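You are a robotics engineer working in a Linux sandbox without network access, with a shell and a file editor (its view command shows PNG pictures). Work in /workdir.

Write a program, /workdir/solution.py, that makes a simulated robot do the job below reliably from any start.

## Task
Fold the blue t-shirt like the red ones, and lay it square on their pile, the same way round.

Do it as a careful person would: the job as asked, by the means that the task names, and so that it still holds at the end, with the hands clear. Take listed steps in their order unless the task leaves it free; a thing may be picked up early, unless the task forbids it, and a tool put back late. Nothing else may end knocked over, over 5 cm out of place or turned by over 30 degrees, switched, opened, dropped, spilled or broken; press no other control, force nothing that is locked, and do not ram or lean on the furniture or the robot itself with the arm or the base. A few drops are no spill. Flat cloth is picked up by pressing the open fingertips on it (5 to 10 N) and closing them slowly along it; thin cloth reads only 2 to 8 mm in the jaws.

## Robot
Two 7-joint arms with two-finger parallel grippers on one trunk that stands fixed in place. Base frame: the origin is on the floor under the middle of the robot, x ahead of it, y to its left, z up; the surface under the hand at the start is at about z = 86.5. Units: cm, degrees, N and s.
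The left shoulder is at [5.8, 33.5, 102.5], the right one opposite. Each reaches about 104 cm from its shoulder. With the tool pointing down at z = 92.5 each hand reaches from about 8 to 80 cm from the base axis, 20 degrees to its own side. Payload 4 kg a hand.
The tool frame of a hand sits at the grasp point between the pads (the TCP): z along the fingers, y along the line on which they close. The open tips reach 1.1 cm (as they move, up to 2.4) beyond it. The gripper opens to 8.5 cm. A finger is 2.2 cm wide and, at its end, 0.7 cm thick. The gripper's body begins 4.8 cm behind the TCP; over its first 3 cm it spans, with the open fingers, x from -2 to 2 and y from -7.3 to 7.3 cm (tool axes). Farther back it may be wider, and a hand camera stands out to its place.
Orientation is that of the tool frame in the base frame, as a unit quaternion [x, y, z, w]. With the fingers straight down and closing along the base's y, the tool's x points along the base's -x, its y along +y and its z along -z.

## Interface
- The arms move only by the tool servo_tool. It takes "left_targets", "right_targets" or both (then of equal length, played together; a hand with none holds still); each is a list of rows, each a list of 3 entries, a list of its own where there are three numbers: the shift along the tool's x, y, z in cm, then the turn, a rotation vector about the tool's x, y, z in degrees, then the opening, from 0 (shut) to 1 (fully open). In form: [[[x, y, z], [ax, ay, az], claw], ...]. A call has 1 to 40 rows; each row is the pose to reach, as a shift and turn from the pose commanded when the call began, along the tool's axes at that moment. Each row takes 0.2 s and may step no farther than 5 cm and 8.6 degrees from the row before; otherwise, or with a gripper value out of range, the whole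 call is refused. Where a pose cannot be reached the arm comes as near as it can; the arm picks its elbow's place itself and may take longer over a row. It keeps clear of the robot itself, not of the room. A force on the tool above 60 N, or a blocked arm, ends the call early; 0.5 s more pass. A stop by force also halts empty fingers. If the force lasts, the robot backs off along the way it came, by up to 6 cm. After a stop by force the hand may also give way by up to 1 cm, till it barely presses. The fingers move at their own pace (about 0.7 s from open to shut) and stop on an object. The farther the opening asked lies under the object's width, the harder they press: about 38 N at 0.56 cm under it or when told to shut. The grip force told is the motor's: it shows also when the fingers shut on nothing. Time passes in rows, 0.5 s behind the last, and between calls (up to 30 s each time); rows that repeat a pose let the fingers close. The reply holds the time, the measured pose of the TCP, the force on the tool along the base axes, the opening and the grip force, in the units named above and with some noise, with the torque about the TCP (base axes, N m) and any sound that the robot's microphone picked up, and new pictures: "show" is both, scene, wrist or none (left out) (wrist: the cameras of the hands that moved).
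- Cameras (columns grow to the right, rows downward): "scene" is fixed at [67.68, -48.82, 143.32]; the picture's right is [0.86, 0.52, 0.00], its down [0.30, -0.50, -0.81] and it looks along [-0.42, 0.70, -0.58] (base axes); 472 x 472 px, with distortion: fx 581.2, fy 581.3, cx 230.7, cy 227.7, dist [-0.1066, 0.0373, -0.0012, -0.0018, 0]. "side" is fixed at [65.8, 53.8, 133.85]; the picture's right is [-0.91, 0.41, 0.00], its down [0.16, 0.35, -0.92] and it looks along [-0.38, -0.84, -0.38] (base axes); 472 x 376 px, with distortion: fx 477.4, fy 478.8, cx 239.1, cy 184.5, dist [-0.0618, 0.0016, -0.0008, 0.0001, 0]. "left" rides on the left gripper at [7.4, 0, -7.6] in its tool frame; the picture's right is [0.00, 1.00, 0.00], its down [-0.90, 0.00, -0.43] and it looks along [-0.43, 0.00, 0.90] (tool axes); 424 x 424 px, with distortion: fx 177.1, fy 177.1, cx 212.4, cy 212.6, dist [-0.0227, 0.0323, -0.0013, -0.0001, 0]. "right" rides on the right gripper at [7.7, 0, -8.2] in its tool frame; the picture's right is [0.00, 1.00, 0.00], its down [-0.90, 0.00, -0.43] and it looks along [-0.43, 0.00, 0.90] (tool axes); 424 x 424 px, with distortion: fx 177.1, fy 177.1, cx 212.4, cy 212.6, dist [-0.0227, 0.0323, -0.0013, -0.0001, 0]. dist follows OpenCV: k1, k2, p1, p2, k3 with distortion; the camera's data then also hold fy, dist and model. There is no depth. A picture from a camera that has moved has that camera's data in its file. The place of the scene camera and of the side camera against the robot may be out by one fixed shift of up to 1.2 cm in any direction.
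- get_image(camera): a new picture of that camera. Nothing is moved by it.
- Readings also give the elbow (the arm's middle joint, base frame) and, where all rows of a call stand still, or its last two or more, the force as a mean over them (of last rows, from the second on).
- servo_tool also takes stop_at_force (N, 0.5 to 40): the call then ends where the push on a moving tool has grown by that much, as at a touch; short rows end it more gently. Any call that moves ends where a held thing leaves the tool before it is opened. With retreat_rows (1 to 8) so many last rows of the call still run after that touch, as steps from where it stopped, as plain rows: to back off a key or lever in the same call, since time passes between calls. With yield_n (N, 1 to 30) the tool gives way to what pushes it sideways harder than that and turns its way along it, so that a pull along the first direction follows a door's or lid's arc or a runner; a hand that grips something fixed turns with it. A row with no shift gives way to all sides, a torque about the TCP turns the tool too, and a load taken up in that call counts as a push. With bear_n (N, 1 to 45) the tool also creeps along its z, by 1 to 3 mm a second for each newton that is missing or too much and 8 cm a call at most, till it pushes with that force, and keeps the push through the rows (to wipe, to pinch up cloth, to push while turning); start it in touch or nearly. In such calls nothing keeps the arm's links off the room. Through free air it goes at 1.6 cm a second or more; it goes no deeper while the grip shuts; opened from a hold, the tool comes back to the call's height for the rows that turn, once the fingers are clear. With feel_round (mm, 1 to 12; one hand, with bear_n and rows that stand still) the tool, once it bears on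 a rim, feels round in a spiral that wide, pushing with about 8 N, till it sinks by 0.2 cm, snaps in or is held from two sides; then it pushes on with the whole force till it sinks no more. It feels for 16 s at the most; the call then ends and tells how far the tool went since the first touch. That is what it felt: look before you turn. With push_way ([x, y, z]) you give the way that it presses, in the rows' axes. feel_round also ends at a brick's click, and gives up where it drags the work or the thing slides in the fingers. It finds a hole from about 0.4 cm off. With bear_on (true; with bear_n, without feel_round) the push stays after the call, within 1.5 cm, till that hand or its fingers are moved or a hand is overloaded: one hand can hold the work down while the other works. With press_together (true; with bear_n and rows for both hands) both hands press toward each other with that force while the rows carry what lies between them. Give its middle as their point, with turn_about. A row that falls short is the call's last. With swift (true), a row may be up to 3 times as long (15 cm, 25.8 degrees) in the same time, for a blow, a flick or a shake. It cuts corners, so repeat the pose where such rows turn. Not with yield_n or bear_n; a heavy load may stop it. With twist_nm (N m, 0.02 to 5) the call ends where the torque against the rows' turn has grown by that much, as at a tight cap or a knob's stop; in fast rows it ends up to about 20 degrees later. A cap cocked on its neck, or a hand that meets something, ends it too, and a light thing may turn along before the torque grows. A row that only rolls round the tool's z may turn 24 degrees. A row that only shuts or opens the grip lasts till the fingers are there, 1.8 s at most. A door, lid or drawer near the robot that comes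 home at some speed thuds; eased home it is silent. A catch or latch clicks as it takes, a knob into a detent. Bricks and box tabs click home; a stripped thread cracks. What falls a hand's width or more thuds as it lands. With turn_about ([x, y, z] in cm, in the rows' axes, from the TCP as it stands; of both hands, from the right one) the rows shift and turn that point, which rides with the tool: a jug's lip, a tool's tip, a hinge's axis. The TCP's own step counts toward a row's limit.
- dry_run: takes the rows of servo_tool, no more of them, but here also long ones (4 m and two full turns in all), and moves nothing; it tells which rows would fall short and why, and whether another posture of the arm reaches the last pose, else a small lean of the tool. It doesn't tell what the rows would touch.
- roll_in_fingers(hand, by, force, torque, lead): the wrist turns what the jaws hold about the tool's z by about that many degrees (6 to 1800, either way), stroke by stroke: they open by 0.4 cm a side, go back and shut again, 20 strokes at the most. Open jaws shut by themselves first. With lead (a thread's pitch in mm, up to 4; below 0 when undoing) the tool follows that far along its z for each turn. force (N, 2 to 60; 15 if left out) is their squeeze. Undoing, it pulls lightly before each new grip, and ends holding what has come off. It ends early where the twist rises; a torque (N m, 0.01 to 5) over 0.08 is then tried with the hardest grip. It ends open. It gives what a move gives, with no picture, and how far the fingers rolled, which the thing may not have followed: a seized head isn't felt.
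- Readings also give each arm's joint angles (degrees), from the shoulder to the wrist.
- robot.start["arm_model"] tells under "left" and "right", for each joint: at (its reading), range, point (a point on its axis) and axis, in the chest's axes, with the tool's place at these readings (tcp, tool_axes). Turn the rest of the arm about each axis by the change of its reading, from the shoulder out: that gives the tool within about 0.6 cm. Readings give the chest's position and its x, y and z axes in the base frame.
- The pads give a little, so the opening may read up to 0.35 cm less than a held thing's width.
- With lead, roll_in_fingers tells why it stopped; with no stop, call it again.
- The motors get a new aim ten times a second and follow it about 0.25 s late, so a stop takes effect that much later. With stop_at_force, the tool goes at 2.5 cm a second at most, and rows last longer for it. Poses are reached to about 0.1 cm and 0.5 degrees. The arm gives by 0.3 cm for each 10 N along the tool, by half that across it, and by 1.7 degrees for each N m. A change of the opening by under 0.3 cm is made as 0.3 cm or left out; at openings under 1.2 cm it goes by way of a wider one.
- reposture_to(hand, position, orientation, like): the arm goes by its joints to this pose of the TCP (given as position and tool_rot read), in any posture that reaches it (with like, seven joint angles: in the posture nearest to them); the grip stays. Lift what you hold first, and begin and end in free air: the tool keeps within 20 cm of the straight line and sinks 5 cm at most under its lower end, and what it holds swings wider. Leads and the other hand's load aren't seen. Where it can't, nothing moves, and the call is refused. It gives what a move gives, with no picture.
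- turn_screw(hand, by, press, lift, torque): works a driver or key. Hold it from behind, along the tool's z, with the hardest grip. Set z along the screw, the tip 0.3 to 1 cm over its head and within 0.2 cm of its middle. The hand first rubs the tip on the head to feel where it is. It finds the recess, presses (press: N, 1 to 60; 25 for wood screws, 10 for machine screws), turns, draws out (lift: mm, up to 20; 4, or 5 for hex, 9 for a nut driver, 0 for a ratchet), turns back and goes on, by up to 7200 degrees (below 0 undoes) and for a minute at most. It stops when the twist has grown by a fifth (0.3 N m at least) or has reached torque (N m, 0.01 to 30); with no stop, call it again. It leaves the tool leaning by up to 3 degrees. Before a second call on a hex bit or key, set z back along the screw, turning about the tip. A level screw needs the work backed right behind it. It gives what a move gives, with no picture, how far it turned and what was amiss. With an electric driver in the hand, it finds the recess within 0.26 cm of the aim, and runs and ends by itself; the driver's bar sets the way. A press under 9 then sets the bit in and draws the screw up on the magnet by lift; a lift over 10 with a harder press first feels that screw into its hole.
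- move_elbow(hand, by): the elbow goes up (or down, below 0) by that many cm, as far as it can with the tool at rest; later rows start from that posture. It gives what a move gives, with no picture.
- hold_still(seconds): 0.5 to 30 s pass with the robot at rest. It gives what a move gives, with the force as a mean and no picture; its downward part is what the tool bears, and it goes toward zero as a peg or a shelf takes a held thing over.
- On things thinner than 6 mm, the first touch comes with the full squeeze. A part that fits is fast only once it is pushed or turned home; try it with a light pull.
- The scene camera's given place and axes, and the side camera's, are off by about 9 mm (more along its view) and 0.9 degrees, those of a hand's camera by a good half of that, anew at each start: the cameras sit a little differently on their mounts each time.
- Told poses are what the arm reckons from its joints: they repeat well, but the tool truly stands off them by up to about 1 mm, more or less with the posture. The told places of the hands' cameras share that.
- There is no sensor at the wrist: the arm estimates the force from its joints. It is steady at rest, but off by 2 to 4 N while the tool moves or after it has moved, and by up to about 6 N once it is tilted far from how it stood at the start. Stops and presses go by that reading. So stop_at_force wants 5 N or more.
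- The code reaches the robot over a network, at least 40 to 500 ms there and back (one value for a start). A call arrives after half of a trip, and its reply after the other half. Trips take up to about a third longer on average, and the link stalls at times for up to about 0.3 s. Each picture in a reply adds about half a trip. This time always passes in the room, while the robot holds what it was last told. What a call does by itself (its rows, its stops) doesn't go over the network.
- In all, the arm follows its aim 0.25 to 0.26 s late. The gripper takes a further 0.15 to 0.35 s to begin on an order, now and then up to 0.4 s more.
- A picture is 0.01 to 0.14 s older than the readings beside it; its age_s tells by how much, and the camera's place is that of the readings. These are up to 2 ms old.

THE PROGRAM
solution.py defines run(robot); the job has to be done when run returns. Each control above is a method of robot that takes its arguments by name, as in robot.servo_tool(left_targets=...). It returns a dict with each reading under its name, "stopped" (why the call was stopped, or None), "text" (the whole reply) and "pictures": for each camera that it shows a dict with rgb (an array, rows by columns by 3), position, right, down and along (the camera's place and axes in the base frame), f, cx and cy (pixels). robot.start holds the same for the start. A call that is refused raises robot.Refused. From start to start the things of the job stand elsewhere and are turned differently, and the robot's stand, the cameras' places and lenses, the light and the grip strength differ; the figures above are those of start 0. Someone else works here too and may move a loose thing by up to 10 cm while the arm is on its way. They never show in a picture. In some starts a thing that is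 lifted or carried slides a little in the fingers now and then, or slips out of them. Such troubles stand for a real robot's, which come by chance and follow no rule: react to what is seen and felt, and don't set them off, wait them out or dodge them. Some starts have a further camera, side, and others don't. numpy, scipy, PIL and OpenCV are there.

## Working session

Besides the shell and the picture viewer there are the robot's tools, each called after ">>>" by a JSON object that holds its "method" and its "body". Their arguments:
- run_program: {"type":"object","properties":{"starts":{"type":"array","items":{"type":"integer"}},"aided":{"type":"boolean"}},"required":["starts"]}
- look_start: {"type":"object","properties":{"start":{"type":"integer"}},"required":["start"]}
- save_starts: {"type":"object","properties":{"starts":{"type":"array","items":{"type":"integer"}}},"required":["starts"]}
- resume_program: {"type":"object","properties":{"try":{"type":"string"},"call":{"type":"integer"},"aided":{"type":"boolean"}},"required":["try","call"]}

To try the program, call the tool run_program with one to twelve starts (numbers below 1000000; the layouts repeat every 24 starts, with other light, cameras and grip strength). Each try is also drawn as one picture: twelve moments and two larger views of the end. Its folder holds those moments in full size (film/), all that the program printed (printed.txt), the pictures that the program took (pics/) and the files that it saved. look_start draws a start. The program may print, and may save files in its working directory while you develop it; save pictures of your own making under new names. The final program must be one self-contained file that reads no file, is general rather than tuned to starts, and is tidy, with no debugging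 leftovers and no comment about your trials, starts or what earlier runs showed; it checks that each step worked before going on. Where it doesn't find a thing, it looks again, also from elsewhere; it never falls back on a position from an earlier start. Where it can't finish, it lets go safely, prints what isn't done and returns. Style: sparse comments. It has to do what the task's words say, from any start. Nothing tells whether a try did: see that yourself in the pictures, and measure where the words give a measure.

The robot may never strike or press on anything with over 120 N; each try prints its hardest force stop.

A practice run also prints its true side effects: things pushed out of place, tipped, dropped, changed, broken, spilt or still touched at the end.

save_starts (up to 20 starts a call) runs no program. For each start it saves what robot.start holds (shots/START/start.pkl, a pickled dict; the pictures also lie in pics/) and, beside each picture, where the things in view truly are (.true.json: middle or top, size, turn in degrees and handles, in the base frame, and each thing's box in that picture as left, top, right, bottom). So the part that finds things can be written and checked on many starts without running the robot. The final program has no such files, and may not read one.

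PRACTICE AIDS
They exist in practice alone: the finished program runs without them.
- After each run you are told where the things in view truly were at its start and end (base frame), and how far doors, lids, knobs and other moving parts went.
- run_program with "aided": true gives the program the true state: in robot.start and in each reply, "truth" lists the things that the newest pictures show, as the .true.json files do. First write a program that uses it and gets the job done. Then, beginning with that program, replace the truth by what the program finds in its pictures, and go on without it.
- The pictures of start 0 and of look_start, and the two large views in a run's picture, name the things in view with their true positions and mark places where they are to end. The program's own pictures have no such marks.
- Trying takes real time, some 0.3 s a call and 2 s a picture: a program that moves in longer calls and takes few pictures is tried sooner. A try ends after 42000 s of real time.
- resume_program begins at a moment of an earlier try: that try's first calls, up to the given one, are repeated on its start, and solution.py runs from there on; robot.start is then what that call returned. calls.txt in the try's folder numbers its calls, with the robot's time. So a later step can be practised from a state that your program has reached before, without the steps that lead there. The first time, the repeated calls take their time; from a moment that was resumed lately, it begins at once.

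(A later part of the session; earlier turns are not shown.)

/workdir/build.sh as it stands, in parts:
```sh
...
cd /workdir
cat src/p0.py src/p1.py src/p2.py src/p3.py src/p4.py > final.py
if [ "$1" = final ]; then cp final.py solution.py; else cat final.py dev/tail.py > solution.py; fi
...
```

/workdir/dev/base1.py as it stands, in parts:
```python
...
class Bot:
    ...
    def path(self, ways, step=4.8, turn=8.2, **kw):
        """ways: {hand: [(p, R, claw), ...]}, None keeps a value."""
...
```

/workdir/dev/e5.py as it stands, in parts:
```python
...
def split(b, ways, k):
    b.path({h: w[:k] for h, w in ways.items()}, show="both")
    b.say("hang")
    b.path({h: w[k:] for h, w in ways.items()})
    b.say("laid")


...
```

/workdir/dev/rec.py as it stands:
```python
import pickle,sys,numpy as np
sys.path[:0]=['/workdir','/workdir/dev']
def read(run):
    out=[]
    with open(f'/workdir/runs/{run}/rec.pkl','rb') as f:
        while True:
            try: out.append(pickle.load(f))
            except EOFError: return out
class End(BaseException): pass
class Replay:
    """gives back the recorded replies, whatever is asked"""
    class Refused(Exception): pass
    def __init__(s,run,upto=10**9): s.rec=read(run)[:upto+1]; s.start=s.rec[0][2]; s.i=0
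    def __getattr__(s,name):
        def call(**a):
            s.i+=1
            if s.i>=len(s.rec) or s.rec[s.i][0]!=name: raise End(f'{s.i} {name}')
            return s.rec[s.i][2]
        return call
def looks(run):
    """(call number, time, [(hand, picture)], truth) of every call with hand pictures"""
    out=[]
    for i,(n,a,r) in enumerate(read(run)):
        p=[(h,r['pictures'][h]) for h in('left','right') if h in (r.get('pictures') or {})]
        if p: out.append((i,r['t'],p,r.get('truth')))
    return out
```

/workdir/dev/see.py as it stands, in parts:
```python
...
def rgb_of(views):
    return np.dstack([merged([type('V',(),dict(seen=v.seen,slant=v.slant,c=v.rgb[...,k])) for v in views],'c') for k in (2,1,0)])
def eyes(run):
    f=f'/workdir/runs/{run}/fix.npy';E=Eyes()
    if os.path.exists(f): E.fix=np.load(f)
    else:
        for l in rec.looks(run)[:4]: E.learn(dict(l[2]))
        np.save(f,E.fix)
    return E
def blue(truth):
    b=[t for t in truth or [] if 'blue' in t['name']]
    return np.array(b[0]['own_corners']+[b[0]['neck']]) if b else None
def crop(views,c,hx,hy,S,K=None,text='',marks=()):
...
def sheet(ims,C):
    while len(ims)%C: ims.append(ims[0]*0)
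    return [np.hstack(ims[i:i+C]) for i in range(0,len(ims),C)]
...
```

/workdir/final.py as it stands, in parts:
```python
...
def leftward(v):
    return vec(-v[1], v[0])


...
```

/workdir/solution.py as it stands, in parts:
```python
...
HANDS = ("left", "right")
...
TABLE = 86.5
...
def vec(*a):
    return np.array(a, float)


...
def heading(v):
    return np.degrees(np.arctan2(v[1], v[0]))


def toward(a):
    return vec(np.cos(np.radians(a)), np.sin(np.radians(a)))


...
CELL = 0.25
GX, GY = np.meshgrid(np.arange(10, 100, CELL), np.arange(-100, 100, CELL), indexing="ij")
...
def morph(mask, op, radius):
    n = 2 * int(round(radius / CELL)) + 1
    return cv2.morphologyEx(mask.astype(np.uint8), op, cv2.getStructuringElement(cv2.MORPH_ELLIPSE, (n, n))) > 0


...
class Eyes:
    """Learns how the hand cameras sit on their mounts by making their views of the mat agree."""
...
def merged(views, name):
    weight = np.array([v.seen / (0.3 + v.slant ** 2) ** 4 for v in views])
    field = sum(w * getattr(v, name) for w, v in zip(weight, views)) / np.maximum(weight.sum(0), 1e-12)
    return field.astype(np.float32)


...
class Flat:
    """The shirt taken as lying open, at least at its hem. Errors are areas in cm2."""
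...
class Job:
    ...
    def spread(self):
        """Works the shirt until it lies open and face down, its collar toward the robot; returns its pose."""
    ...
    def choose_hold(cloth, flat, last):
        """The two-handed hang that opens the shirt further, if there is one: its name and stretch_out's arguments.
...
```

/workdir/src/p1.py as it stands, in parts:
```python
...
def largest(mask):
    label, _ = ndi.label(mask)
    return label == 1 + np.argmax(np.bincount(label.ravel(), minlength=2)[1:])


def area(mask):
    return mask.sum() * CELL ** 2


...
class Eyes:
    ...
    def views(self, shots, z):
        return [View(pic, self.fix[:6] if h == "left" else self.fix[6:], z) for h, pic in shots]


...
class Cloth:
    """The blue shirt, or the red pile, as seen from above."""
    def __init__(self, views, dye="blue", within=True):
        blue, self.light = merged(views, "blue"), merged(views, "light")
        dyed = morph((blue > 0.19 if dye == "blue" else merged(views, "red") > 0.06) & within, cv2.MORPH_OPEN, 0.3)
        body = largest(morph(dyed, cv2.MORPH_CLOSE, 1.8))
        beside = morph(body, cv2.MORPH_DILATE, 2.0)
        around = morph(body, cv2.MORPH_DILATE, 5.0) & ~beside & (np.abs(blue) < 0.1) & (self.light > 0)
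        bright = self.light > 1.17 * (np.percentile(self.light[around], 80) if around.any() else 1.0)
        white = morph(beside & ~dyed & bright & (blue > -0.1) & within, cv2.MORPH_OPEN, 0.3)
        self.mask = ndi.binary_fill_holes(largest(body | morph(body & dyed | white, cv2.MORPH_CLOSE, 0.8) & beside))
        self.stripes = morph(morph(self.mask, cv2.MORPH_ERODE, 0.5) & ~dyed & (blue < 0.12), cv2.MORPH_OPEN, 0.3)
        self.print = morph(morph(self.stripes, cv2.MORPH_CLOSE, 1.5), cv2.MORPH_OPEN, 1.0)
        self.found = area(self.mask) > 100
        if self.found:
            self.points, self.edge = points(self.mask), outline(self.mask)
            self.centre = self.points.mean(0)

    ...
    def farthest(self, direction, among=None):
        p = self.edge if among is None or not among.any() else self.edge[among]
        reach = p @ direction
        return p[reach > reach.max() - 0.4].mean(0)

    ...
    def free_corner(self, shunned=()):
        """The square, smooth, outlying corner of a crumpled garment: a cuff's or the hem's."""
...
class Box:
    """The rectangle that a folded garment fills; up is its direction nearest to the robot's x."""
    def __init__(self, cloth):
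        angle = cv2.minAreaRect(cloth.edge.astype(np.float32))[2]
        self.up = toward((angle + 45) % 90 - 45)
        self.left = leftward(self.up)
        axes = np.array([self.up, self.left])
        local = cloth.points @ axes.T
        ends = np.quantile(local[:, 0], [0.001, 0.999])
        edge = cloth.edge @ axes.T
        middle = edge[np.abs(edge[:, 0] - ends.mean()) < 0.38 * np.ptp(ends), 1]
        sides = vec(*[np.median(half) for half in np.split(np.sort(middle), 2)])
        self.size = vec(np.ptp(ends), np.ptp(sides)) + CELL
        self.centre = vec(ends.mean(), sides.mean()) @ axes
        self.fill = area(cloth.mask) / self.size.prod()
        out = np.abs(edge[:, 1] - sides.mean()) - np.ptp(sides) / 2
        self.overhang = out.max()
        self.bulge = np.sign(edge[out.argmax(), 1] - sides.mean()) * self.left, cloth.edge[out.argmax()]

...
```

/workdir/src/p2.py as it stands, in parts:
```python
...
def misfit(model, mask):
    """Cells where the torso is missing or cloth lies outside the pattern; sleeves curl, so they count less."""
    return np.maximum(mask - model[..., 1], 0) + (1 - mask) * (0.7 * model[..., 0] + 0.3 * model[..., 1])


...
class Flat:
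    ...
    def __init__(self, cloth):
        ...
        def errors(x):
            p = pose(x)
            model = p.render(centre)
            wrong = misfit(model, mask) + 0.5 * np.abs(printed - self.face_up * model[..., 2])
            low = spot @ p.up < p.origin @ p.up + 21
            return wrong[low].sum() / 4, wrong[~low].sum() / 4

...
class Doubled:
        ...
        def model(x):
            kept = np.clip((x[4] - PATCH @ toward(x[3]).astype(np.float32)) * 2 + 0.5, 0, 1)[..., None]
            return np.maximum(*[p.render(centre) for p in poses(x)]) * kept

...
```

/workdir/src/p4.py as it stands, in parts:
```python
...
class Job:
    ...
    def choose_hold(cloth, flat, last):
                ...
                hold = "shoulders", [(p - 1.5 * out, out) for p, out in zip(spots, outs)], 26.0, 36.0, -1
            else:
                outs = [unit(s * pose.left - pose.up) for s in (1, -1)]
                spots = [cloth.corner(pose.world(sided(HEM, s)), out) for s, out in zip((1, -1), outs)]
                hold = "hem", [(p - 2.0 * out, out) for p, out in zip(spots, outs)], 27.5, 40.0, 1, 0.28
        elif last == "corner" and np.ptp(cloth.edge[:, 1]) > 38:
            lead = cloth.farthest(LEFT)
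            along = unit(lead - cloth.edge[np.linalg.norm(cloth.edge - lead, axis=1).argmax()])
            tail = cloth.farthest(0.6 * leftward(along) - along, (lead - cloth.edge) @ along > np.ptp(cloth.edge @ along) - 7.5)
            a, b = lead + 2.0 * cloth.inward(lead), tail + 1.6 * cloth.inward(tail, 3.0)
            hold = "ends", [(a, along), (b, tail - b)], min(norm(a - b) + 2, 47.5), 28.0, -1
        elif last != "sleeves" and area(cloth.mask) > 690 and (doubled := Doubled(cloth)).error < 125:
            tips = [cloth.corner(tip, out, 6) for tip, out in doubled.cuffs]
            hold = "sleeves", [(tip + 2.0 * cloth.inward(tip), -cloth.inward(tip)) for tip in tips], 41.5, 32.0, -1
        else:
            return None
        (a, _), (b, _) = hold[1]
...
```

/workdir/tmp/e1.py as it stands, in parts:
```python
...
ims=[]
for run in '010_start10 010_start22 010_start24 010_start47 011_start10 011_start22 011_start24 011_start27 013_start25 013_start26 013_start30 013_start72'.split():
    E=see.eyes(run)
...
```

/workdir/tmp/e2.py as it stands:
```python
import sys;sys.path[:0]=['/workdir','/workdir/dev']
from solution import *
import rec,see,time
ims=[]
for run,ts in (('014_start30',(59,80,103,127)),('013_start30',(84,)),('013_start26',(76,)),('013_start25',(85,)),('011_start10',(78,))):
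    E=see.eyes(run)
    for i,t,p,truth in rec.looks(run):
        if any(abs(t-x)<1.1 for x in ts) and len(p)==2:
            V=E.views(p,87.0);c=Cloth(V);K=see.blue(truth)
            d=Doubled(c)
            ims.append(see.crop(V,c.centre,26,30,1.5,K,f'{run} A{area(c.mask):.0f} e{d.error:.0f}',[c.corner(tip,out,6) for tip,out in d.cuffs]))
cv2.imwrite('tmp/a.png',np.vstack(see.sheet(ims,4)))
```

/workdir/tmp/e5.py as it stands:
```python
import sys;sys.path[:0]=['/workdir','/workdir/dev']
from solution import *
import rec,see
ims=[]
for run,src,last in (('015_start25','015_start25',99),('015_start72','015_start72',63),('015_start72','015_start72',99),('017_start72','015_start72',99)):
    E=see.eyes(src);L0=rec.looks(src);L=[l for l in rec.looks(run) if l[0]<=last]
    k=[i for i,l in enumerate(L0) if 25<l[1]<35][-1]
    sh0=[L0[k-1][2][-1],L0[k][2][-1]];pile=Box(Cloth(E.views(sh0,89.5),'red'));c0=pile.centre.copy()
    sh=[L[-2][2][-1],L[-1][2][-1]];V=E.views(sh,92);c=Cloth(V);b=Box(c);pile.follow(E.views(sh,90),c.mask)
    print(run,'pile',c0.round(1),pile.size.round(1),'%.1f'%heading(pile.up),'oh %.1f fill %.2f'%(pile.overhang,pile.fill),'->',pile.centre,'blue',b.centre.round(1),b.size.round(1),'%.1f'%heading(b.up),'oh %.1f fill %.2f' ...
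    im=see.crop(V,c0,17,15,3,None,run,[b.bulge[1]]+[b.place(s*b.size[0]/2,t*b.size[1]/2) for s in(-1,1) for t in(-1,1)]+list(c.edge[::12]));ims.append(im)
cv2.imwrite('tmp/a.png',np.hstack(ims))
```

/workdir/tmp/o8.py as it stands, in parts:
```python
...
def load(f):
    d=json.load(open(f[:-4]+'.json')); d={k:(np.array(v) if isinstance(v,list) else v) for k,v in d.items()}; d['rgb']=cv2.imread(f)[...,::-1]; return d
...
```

View /workdir/tmp/a.png

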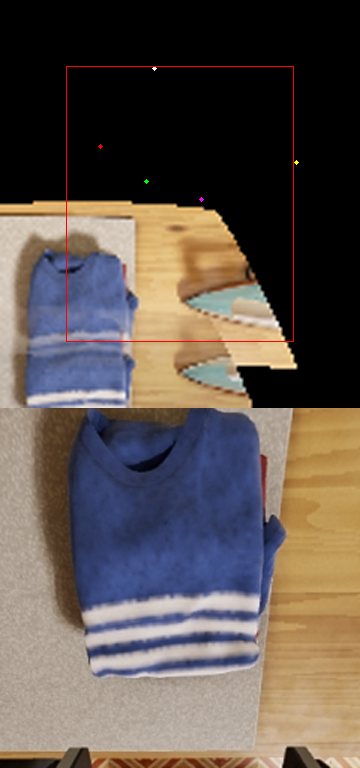

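```bash
cd /workdir; python3 - <<'E'
def sub(f,a,b,n=1):
    s=open(f).read(); assert s.count(a)>=1,(f,a); open(f,'w').write(s.replace(a,b,n))
sub('src/p1.py','''        middle = edge[np.abs(edge[:, 0] - ends.mean()) < 0.38 * np.ptp(ends), 1]
        sides = vec(*[np.median(half) for half in np.split(np.sort(middle), 2)])
''','''        sides = np.quantile(edge[np.abs(edge[:, 0] - ends.mean()) < 0.38 * np.ptp(ends), 1], [0.25, 0.75])
''')
sub('src/p1.py','''        angle = cv2.minAreaRect(cloth.edge.astype(np.float32))[2]
        self.up = toward((angle + 45) % 90 - 45)
''','''        chords = (np.roll(cloth.edge, 30, 0) - cloth.edge) @ [1, 1j]
        self.up = toward(np.angle((chords ** 4).sum(), deg=True) / 4)
''')
E
./build.sh; python3 tmp/e5.py; cat > tmp/e6.py <<'E'
import sys,glob;sys.path[:0]=['/workdir','/workdir/dev']
from solution import *
import rec,see
for run in sorted(f.split('/')[1] for f in glob.glob('runs/01[0135]*/rec.pkl')):
    E=see.eyes(run);L=rec.looks(run)
    ks=[i for i,l in enumerate(L) if 22<l[1]<40 and any('red t' in t['name'] for t in l[3] or [])]
    ks=[k for k in ks if k-1 in ks and abs(L[k][2][-1][1]['position'][0]-L[k-1][2][-1][1]['position'][0]-11)<3 and L[k][2][-1][1]['position'][2]<125]
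    if not ks: continue
    k=ks[-1];sh=[L[k-1][2][-1],L[k][2][-1]];c=Cloth(E.views(sh,89.5),'red');p=Box(c)
    t=[t for t in L[k][3] if 'red t' in t['name'] and t['centre'][2]>89]
    if not t: continue
    t=t[0];a=cv2.minAreaRect(c.edge.astype(np.float32))[2]
    print(run,'err',(p.centre-t['centre'][:2]).round(1),'size',p.size.round(1),'true turn',{k:v for k,v in t.items() if 'turn' in k or 'yaw' in k},'chord %.1f rect %.1f'%(heading(p.up),(a+45)%90-45))
E
python3 tmp/e6.py
```

```text
015_start25 pile [39.5 -8.9] [22.8 18.4] 0.6 oh 0.2 fill 0.92 -> [40.25 -8.75] blue [40.6 -8.9] [23.1 19.7] 2.6 oh 0.6 fill 0.88
015_start72 pile [ 60.4 -58.7] [22.6 18.4] 1.8 oh 0.4 fill 0.90 -> [ 60.25 -58.75] blue [ 55.7 -58.4] [19.9 17.6] 6.5 oh 2.8 fill 0.86
015_start72 pile [ 60.4 -58.7] [22.6 18.4] 1.8 oh 0.4 fill 0.90 -> [ 61.75 -59.  ] blue [ 57.6 -58.6] [20.2 17.3] 6.0 oh 2.8 fill 0.89
017_start72 pile [ 60.4 -58.7] [22.6 18.4] 1.8 oh 0.4 fill 0.90 -> [ 60.5 -58.5] blue [ 60.6 -57.7] [23.2 19. ] 1.0 oh 1.7 fill 0.94
011_start10 err [-0.1  0.2] size [22.6 18.4] true turn {'yaw': -89.0} chord 0.9 rect 0.0
011_start22 err [-0.1  0.2] size [22.6 18.4] true turn {'yaw': -89.0} chord 1.5 rect 0.0
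011_start24 err [-0.2  0. ] size [22.6 18.4] true turn {'yaw': -86.0} chord 3.2 rect 2.9
011_start27 err [-0.   0.1] size [22.6 18.4] true turn {'yaw': -89.0} chord -1.0 rect 0.0
013_start25 err [0.  0.1] size [22.8 18.5] true turn {'yaw': -89.0} chord -0.4 rect 0.0
013_start26 err [-0.1  0.2] size [22.6 18.3] true turn {'yaw': -89.0} chord 0.8 rect 0.0
013_start30 err [-0.1  0.1] size [22.7 18.5] true turn {'yaw': -88.0} chord 1.4 rect 3.2
013_start72 err [-0.   0.1] size [22.6 18.4] true turn {'yaw': -86.0} chord 1.7 rect 2.9
015_start25 err [0.  0.1] size [22.8 18.4] true turn {'yaw': -89.0} chord 0.6 rect 0.0
015_start26 err [-0.1  0.2] size [22.6 18.4] true turn {'yaw': -89.0} chord 1.0 rect 0.0
015_start30 err [-0.1  0.2] size [22.7 18.4] true turn {'yaw': -88.0} chord 1.3 rect 0.0
015_start72 err [-0.1  0. ] size [22.6 18.4] true turn {'yaw': -86.0} chord 1.8 rect 2.9
```

View /workdir/tmp/a.png

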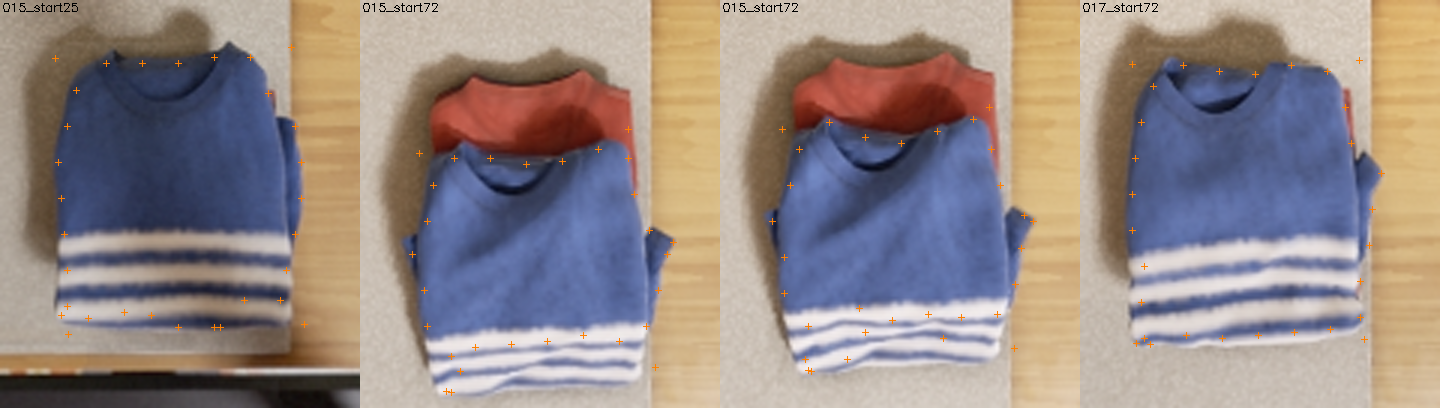

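```bash
cd /workdir; cat > tmp/e7.py <<'E'
import sys;sys.path[:0]=['/workdir','/workdir/dev']
from solution import *
import rec,see
rows=[]
for run,src,last,z,n in (('015_start25','015_start25',99,92,1),('015_start72','015_start72',63,92,1),('017_start72','015_start72',99,92,1),('015_start25','015_start25',53,88.5,2),('015_start72','015_start72',53,88.5,2)):
    E=see.eyes(src);L=[l for l in rec.looks(run) if l[0]<=last]
    sh=[L[-2][2][-1],L[-1][2][-1]] if n==1 else L[-1][2];V=E.views(sh,z);c=Cloth(V)
    i,j=((c.centre-[10,-100])/CELL).round().astype(int);cut=lambda f:cv2.resize(np.ascontiguousarray(f[i-64:i+64,j-56:j+56][::-1,::-1]),None,fx=2.5,fy=2.5,interpolation=cv2.INTER_NEAREST)
    b=cv2.applyColorMap(cut((np.clip(merged(V,'blue')/0.4+0.4,0,1)*255).astype(np.uint8)),cv2.COLORMAP_JET)
    l=cv2.applyColorMap(cut((np.clip(merged(V,'light')/1.6,0,1)*255).astype(np.uint8)),cv2.COLORMAP_JET)
    rgb=np.clip(see.rgb_of(V),0,255).astype(np.uint8);rgb[c.mask&~morph(c.mask,cv2.MORPH_ERODE,0.25)]=(0,255,0)
    rows.append(np.vstack([cut(rgb),b,l]))
cv2.imwrite('tmp/a.png',np.hstack(rows))
E
python3 tmp/e7.py
```

```text
(no output)
```

View /workdir/tmp/a.png

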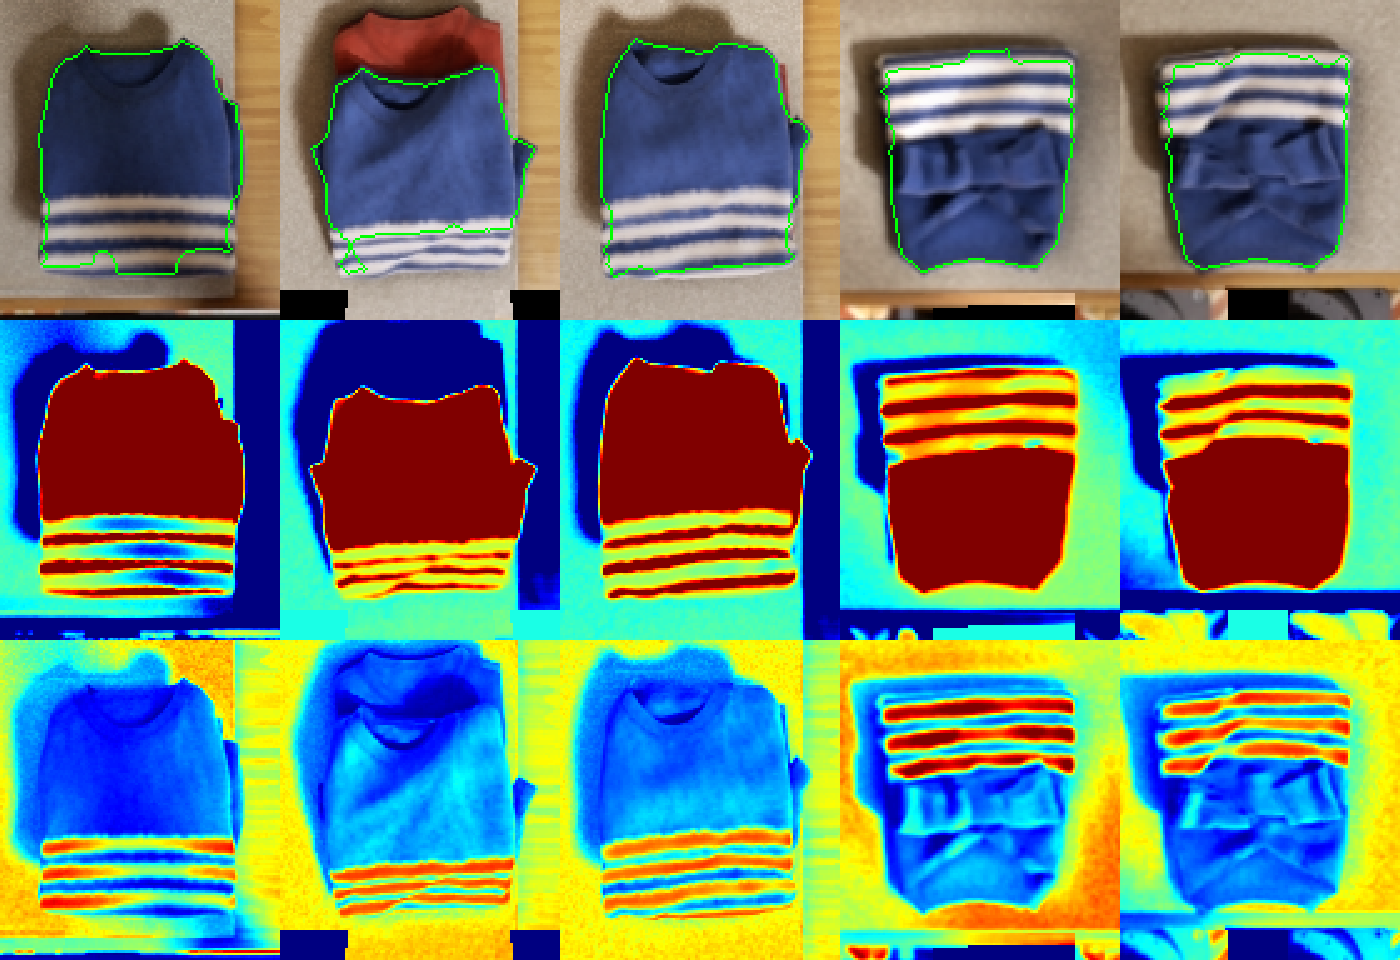

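```bash
cd /workdir; cat > tmp/e8.py <<'E'
import sys,glob,pickle;sys.path[:0]=['/workdir','/workdir/dev']
from solution import *
import rec,see
def ring(V):
    c=Cloth(V)
    if not c.found: return -1
    b=cv2.GaussianBlur(merged(V,'blue'),(0,0),0.7);hull=np.zeros(GX.shape,np.uint8)
    cv2.fillConvexPoly(hull,cv2.convexHull(np.argwhere(c.mask)[:,::-1].astype(np.int32)),1)
    r=morph(c.mask,cv2.MORPH_DILATE,6)&~morph(hull,cv2.MORPH_DILATE,2.0)&(merged(V,'light')>0.3)&(np.abs(GX-c.centre[0])<13)
    return np.quantile(b[r],0.995)
o=[]
for f in sorted(glob.glob('shots/*/start.pkl')):
    s=pickle.load(open(f,'rb'));o.append((f.split('/')[1],round(float(ring(Eyes().views([(h,s['pictures'][h]) for h in HANDS],TABLE+1))),2)))
print(o)
for run in sorted(f.split('/')[1] for f in glob.glob('runs/01[0135]*/rec.pkl')):
    E=see.eyes(run)
    print(run,[round(float(ring(E.views(p,87.5))),2) for i,t,p,_ in rec.looks(run) if t>34 and len(p)==2 and abs(p[0][1]['position'][2]-p[1][1]['position'][2])<1][:8])
E
python3 tmp/e8.py
```

```text
[('0', 0.01), ('1', 0.04), ('10', 0.07), ('11', 0.04), ('12', -1.0), ('13', 0.01), ('14', 0.02), ('15', 0.03), ('16', 0.02), ('17', 0.02), ('18', 0.02), ('19', 0.01), ('2', 0.01), ('20', 0.02), ('21', 0.01), ('22', -1.0), ('23', 0.03), ('3', 0.01), ('4', 0.04), ('5', 0.09), ('6', 0.02), ('7', -1.0), ('8', 0.01), ('9', 0.02)]
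010_start10 [0.09, 0.03]
010_start22 [0.11, 0.03]
010_start24 []
010_start47 [0.01, 0.01]
011_start10 [0.05, 0.05, 0.06, 0.03, 0.03, 0.03, 0.03, 0.03]
011_start22 [0.01, 0.02, 0.03, 0.03, 0.03, 0.03, 0.02, 0.02]
011_start24 [0.03, 0.02, 0.02, 0.02, 0.02, 0.02, 0.12, 0.12]
011_start27 [0.02, 0.02, 0.02, 0.02, 0.02, 0.02, 0.1]
013_start25 [0.05, 0.05, 0.03, 0.01, 0.03, 0.02, 0.02, 0.02]
013_start26 [0.02, 0.02, 0.01, 0.01, 0.01, 0.01, 0.02, 0.02]
013_start30 [0.02, 0.02, 0.01, 0.01, 0.01, 0.01, 0.02, 0.01]
013_start72 [0.03, 0.02, 0.01, 0.02, 0.01, 0.03, 0.02, 0.02]
015_start25 [0.05, 0.05, 0.03, 0.03, 0.02, 0.03, 0.04, 0.05]
015_start26 [0.02, 0.02, 0.03, 0.03, 0.03, 0.03, 0.03]
015_start30 [0.02, 0.02, 0.02, 0.03, 0.03]
015_start72 [0.03, 0.03, 0.03, 0.03, 0.03, 0.03, 0.02, 0.03]
```

```bash
cd /workdir; python3 - <<'E'
def sub(f,a,b,n=1):
    s=open(f).read(); assert s.count(a)>=1,(f,a); open(f,'w').write(s.replace(a,b,n))
sub('src/p1.py','''        body = largest(morph(dyed, cv2.MORPH_CLOSE, 1.8))
''','''        if dye == "blue":
            # Between the white stripes the blue is thin and shows pale.
            dyed |= morph(largest(dyed), cv2.MORPH_DILATE, 10.0) & (cv2.GaussianBlur(blue, (0, 0), 0.7) > 0.13) & within
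        body = largest(morph(dyed, cv2.MORPH_CLOSE, 1.8))
''')
E
./build.sh; python3 tmp/e7.py; python3 -c "
import cv2;a=cv2.imread('tmp/a.png');cv2.imwrite('tmp/b.png',a[:320])"; python3 tmp/e5.py; cat > tmp/e9.py <<'E'
"""the decisions of spread() on every recorded two-handed look"""
import sys,glob;sys.path[:0]=['/workdir','/workdir/dev']
from solution import *
import rec,see
ims=[]
for run in sys.argv[1:]:
    E=see.eyes(run);lasts=[l.split()[-1] for l in open(f'runs/{run}/printed.txt') if 'laying it' in l or 'hanging it' in l]
    ts=[float(l.split()[0]) for l in open(f'runs/{run}/printed.txt') if ' s  area' in l]
    for t0,last in zip(ts,[None]+lasts):
        i,t,p,truth=min(rec.looks(run),key=lambda l:abs(l[1]-t0))
        V=E.views(p,87.0);c=Cloth(V,within=(GX>15)&(GX<92));K=see.blue(truth);f=Flat(c);h=Job.choose_hold(c,f,last)
        marks=[g[0] for g in h[1]] if h else [c.free_corner()]
        ims.append(see.crop(V,c.centre,24,28,0.9,K,f"{run[1:3]}.{run[9:]} {area(c.mask):.0f} {f.hem_error:.0f} {f.top_error:.0f} {'U' if f.face_up else 'D'} {h[0][:3] if h else '-'}",marks))
cv2.imwrite('tmp/a.png',np.vstack(see.sheet(ims,9)))
E
python3 tmp/e9.py 015_start72 015_start30 015_start26 015_start25 013_start25 013_start26 013_start30 013_start72 014_start30 014_start26 2>&1 | tail -3
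```

```text
015_start25 pile [39.5 -8.9] [22.8 18.4] 0.6 oh 0.2 fill 0.92 -> [40.   -8.75] blue [40.6 -8.9] [23.4 19.7] 0.8 oh 0.5 fill 0.92
015_start72 pile [ 60.4 -58.7] [22.6 18.4] 1.8 oh 0.4 fill 0.90 -> [ 60.25 -58.75] blue [ 55.1 -58.5] [20.3 19.4] 1.9 oh 1.7 fill 0.91
015_start72 pile [ 60.4 -58.7] [22.6 18.4] 1.8 oh 0.4 fill 0.90 -> [ 61.25 -58.75] blue [ 57.  -58.5] [20.6 19.3] 2.6 oh 1.8 fill 0.90
017_start72 pile [ 60.4 -58.7] [22.6 18.4] 1.8 oh 0.4 fill 0.90 -> [ 60.25 -58.5 ] blue [ 60.5 -57.8] [23.5 19.1] 1.3 oh 1.6 fill 0.94
```

View /workdir/tmp/b.png

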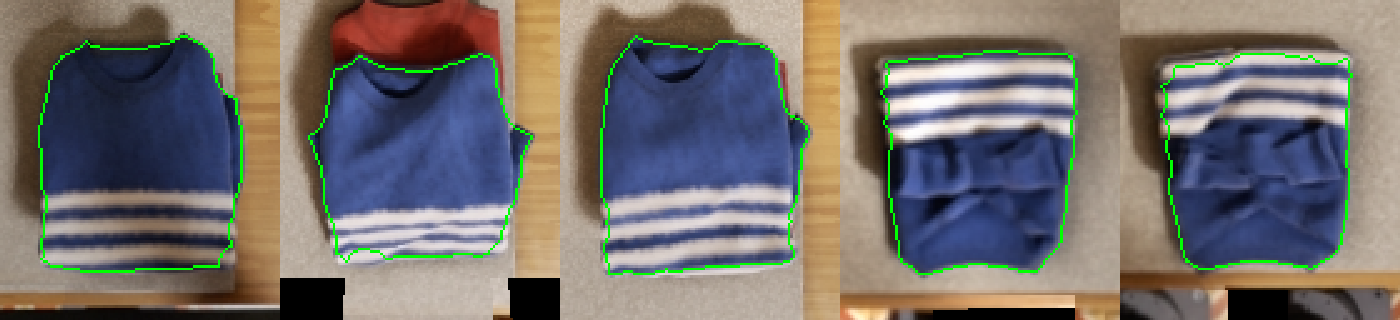

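View /workdir/tmp/a.png

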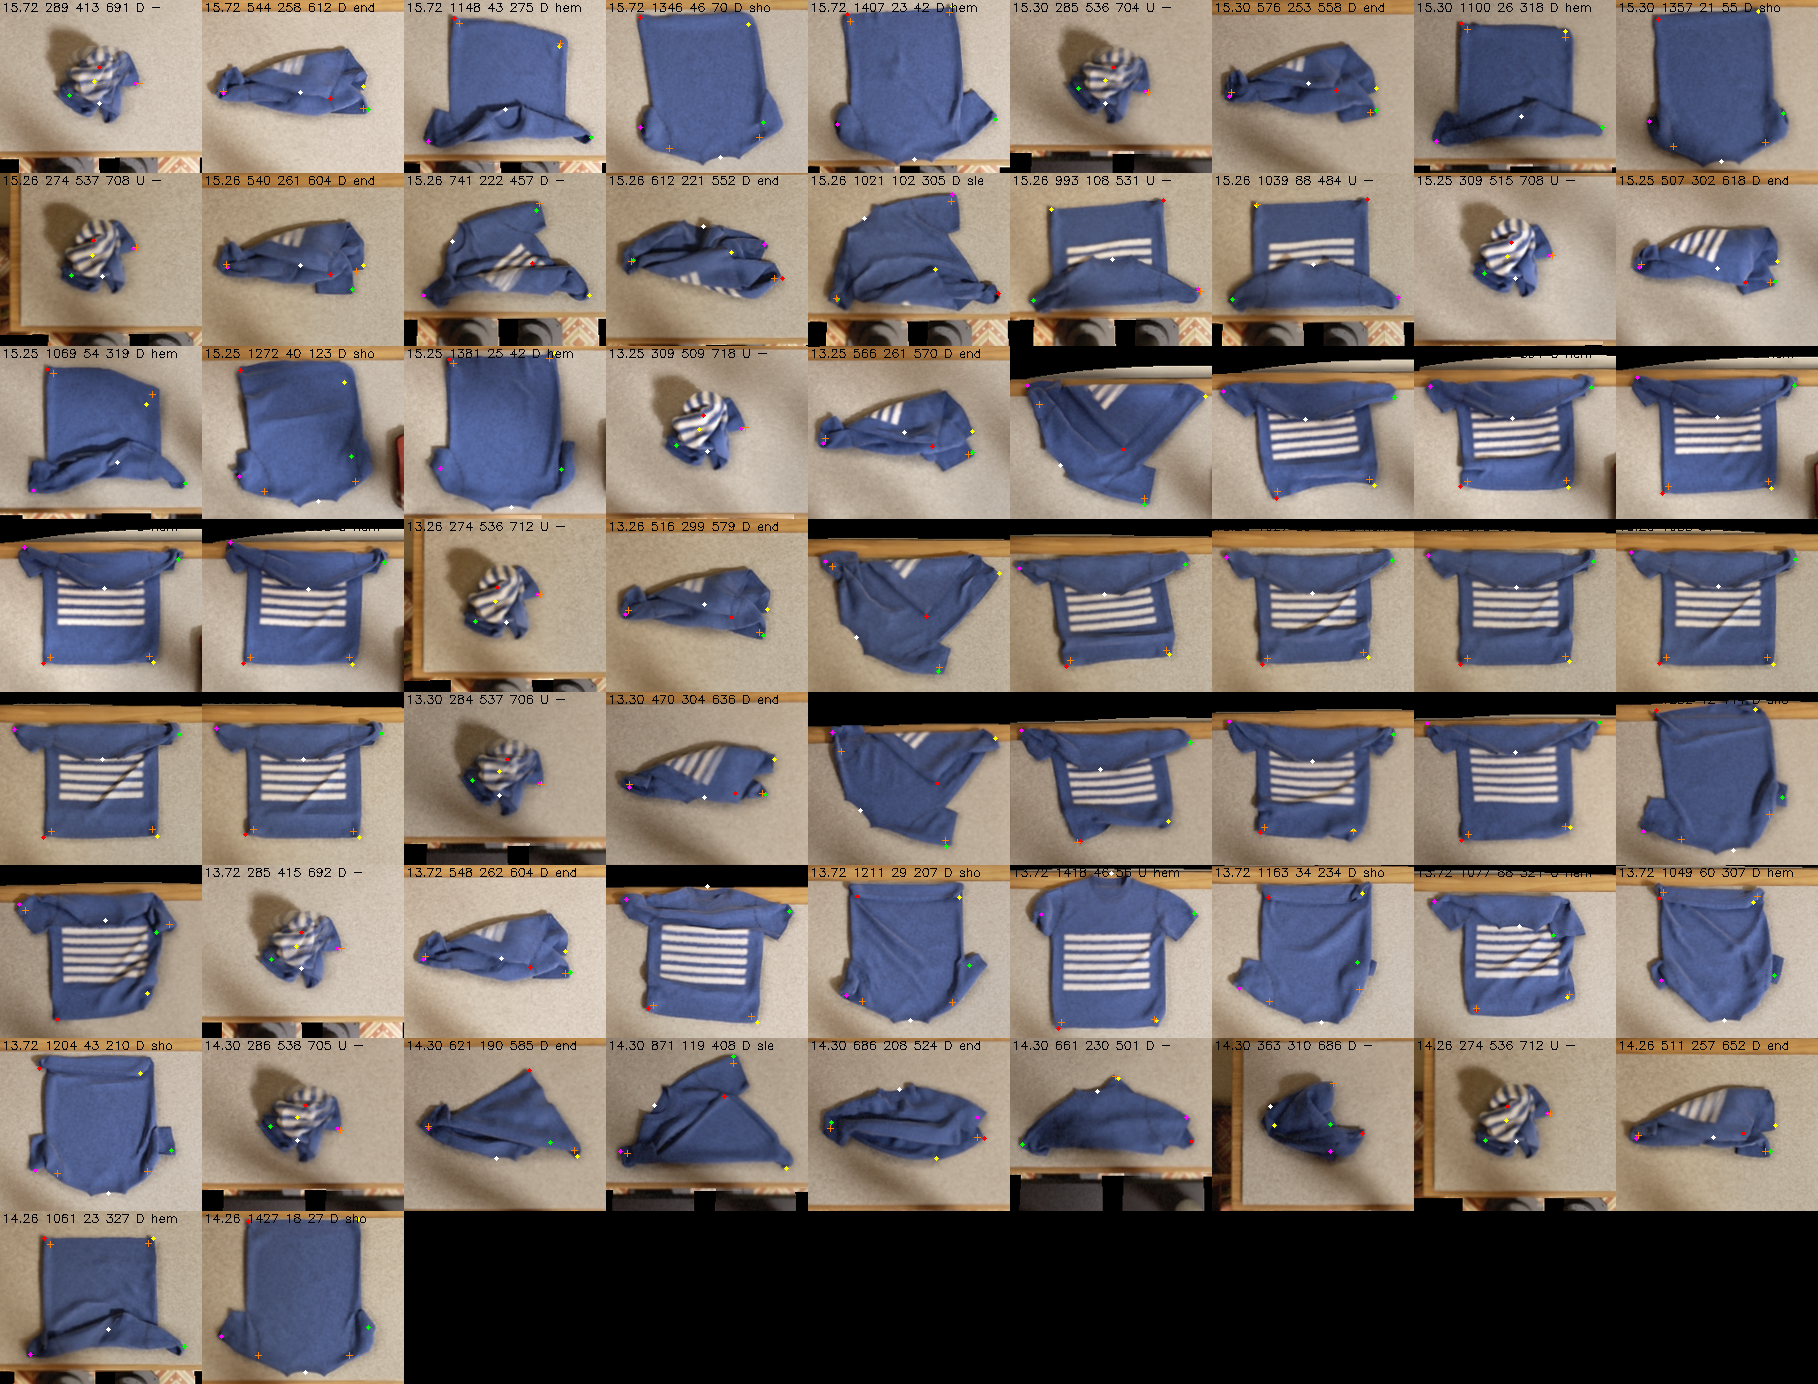

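```bash
cd /workdir; python3 - <<'E'
def sub(f,a,b,n=1):
    s=open(f).read(); assert s.count(a)>=1,(f,a); open(f,'w').write(s.replace(a,b,n))
sub('src/p2.py','''            wrong = misfit(model, mask) + 0.5 * np.abs(printed - self.face_up * model[..., 2])
''','''            stray = printed - self.face_up * model[..., 2]
            wrong = misfit(model, mask) + np.maximum(0.5 * stray, -0.2 * stray)
''')
sub('src/p4.py','cloth.farthest(0.6 * leftward(along) - along,','cloth.farthest(0.9 * leftward(along) - along,')
E
./build.sh; sed -i "s/(('014_start30',(59,80,103,127)),/(('015_start26',(76,115.5)),('014_start30',(59,80,103,127)),/; s/see.sheet(ims,4)/see.sheet(ims,5)/" tmp/e2.py; python3 tmp/e2.py; cp tmp/a.png tmp/b.png; sed -i "s/013_start72'/013_start72 014_start25 014_start26 014_start30 014_start72 015_start25 015_start26 015_start30 015_start72'/; s/see.sheet(ims,4)/see.sheet(ims,5)/" tmp/e1.py; python3 tmp/e1.py; cp tmp/a.png tmp/c.png;  python3 tmp/e9.py 015_start26 013_start72; python3 -c "
import cv2,numpy as np
I=[cv2.imread(f'tmp/{n}.png') for n in 'bca'];w=max(i.shape[1] for i in I)
cv2.imwrite('tmp/a.png',np.vstack([np.pad(i,((0,0),(0,w-i.shape[1]),(0,0))) for i in I]))"
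```

```text
(no output)
```

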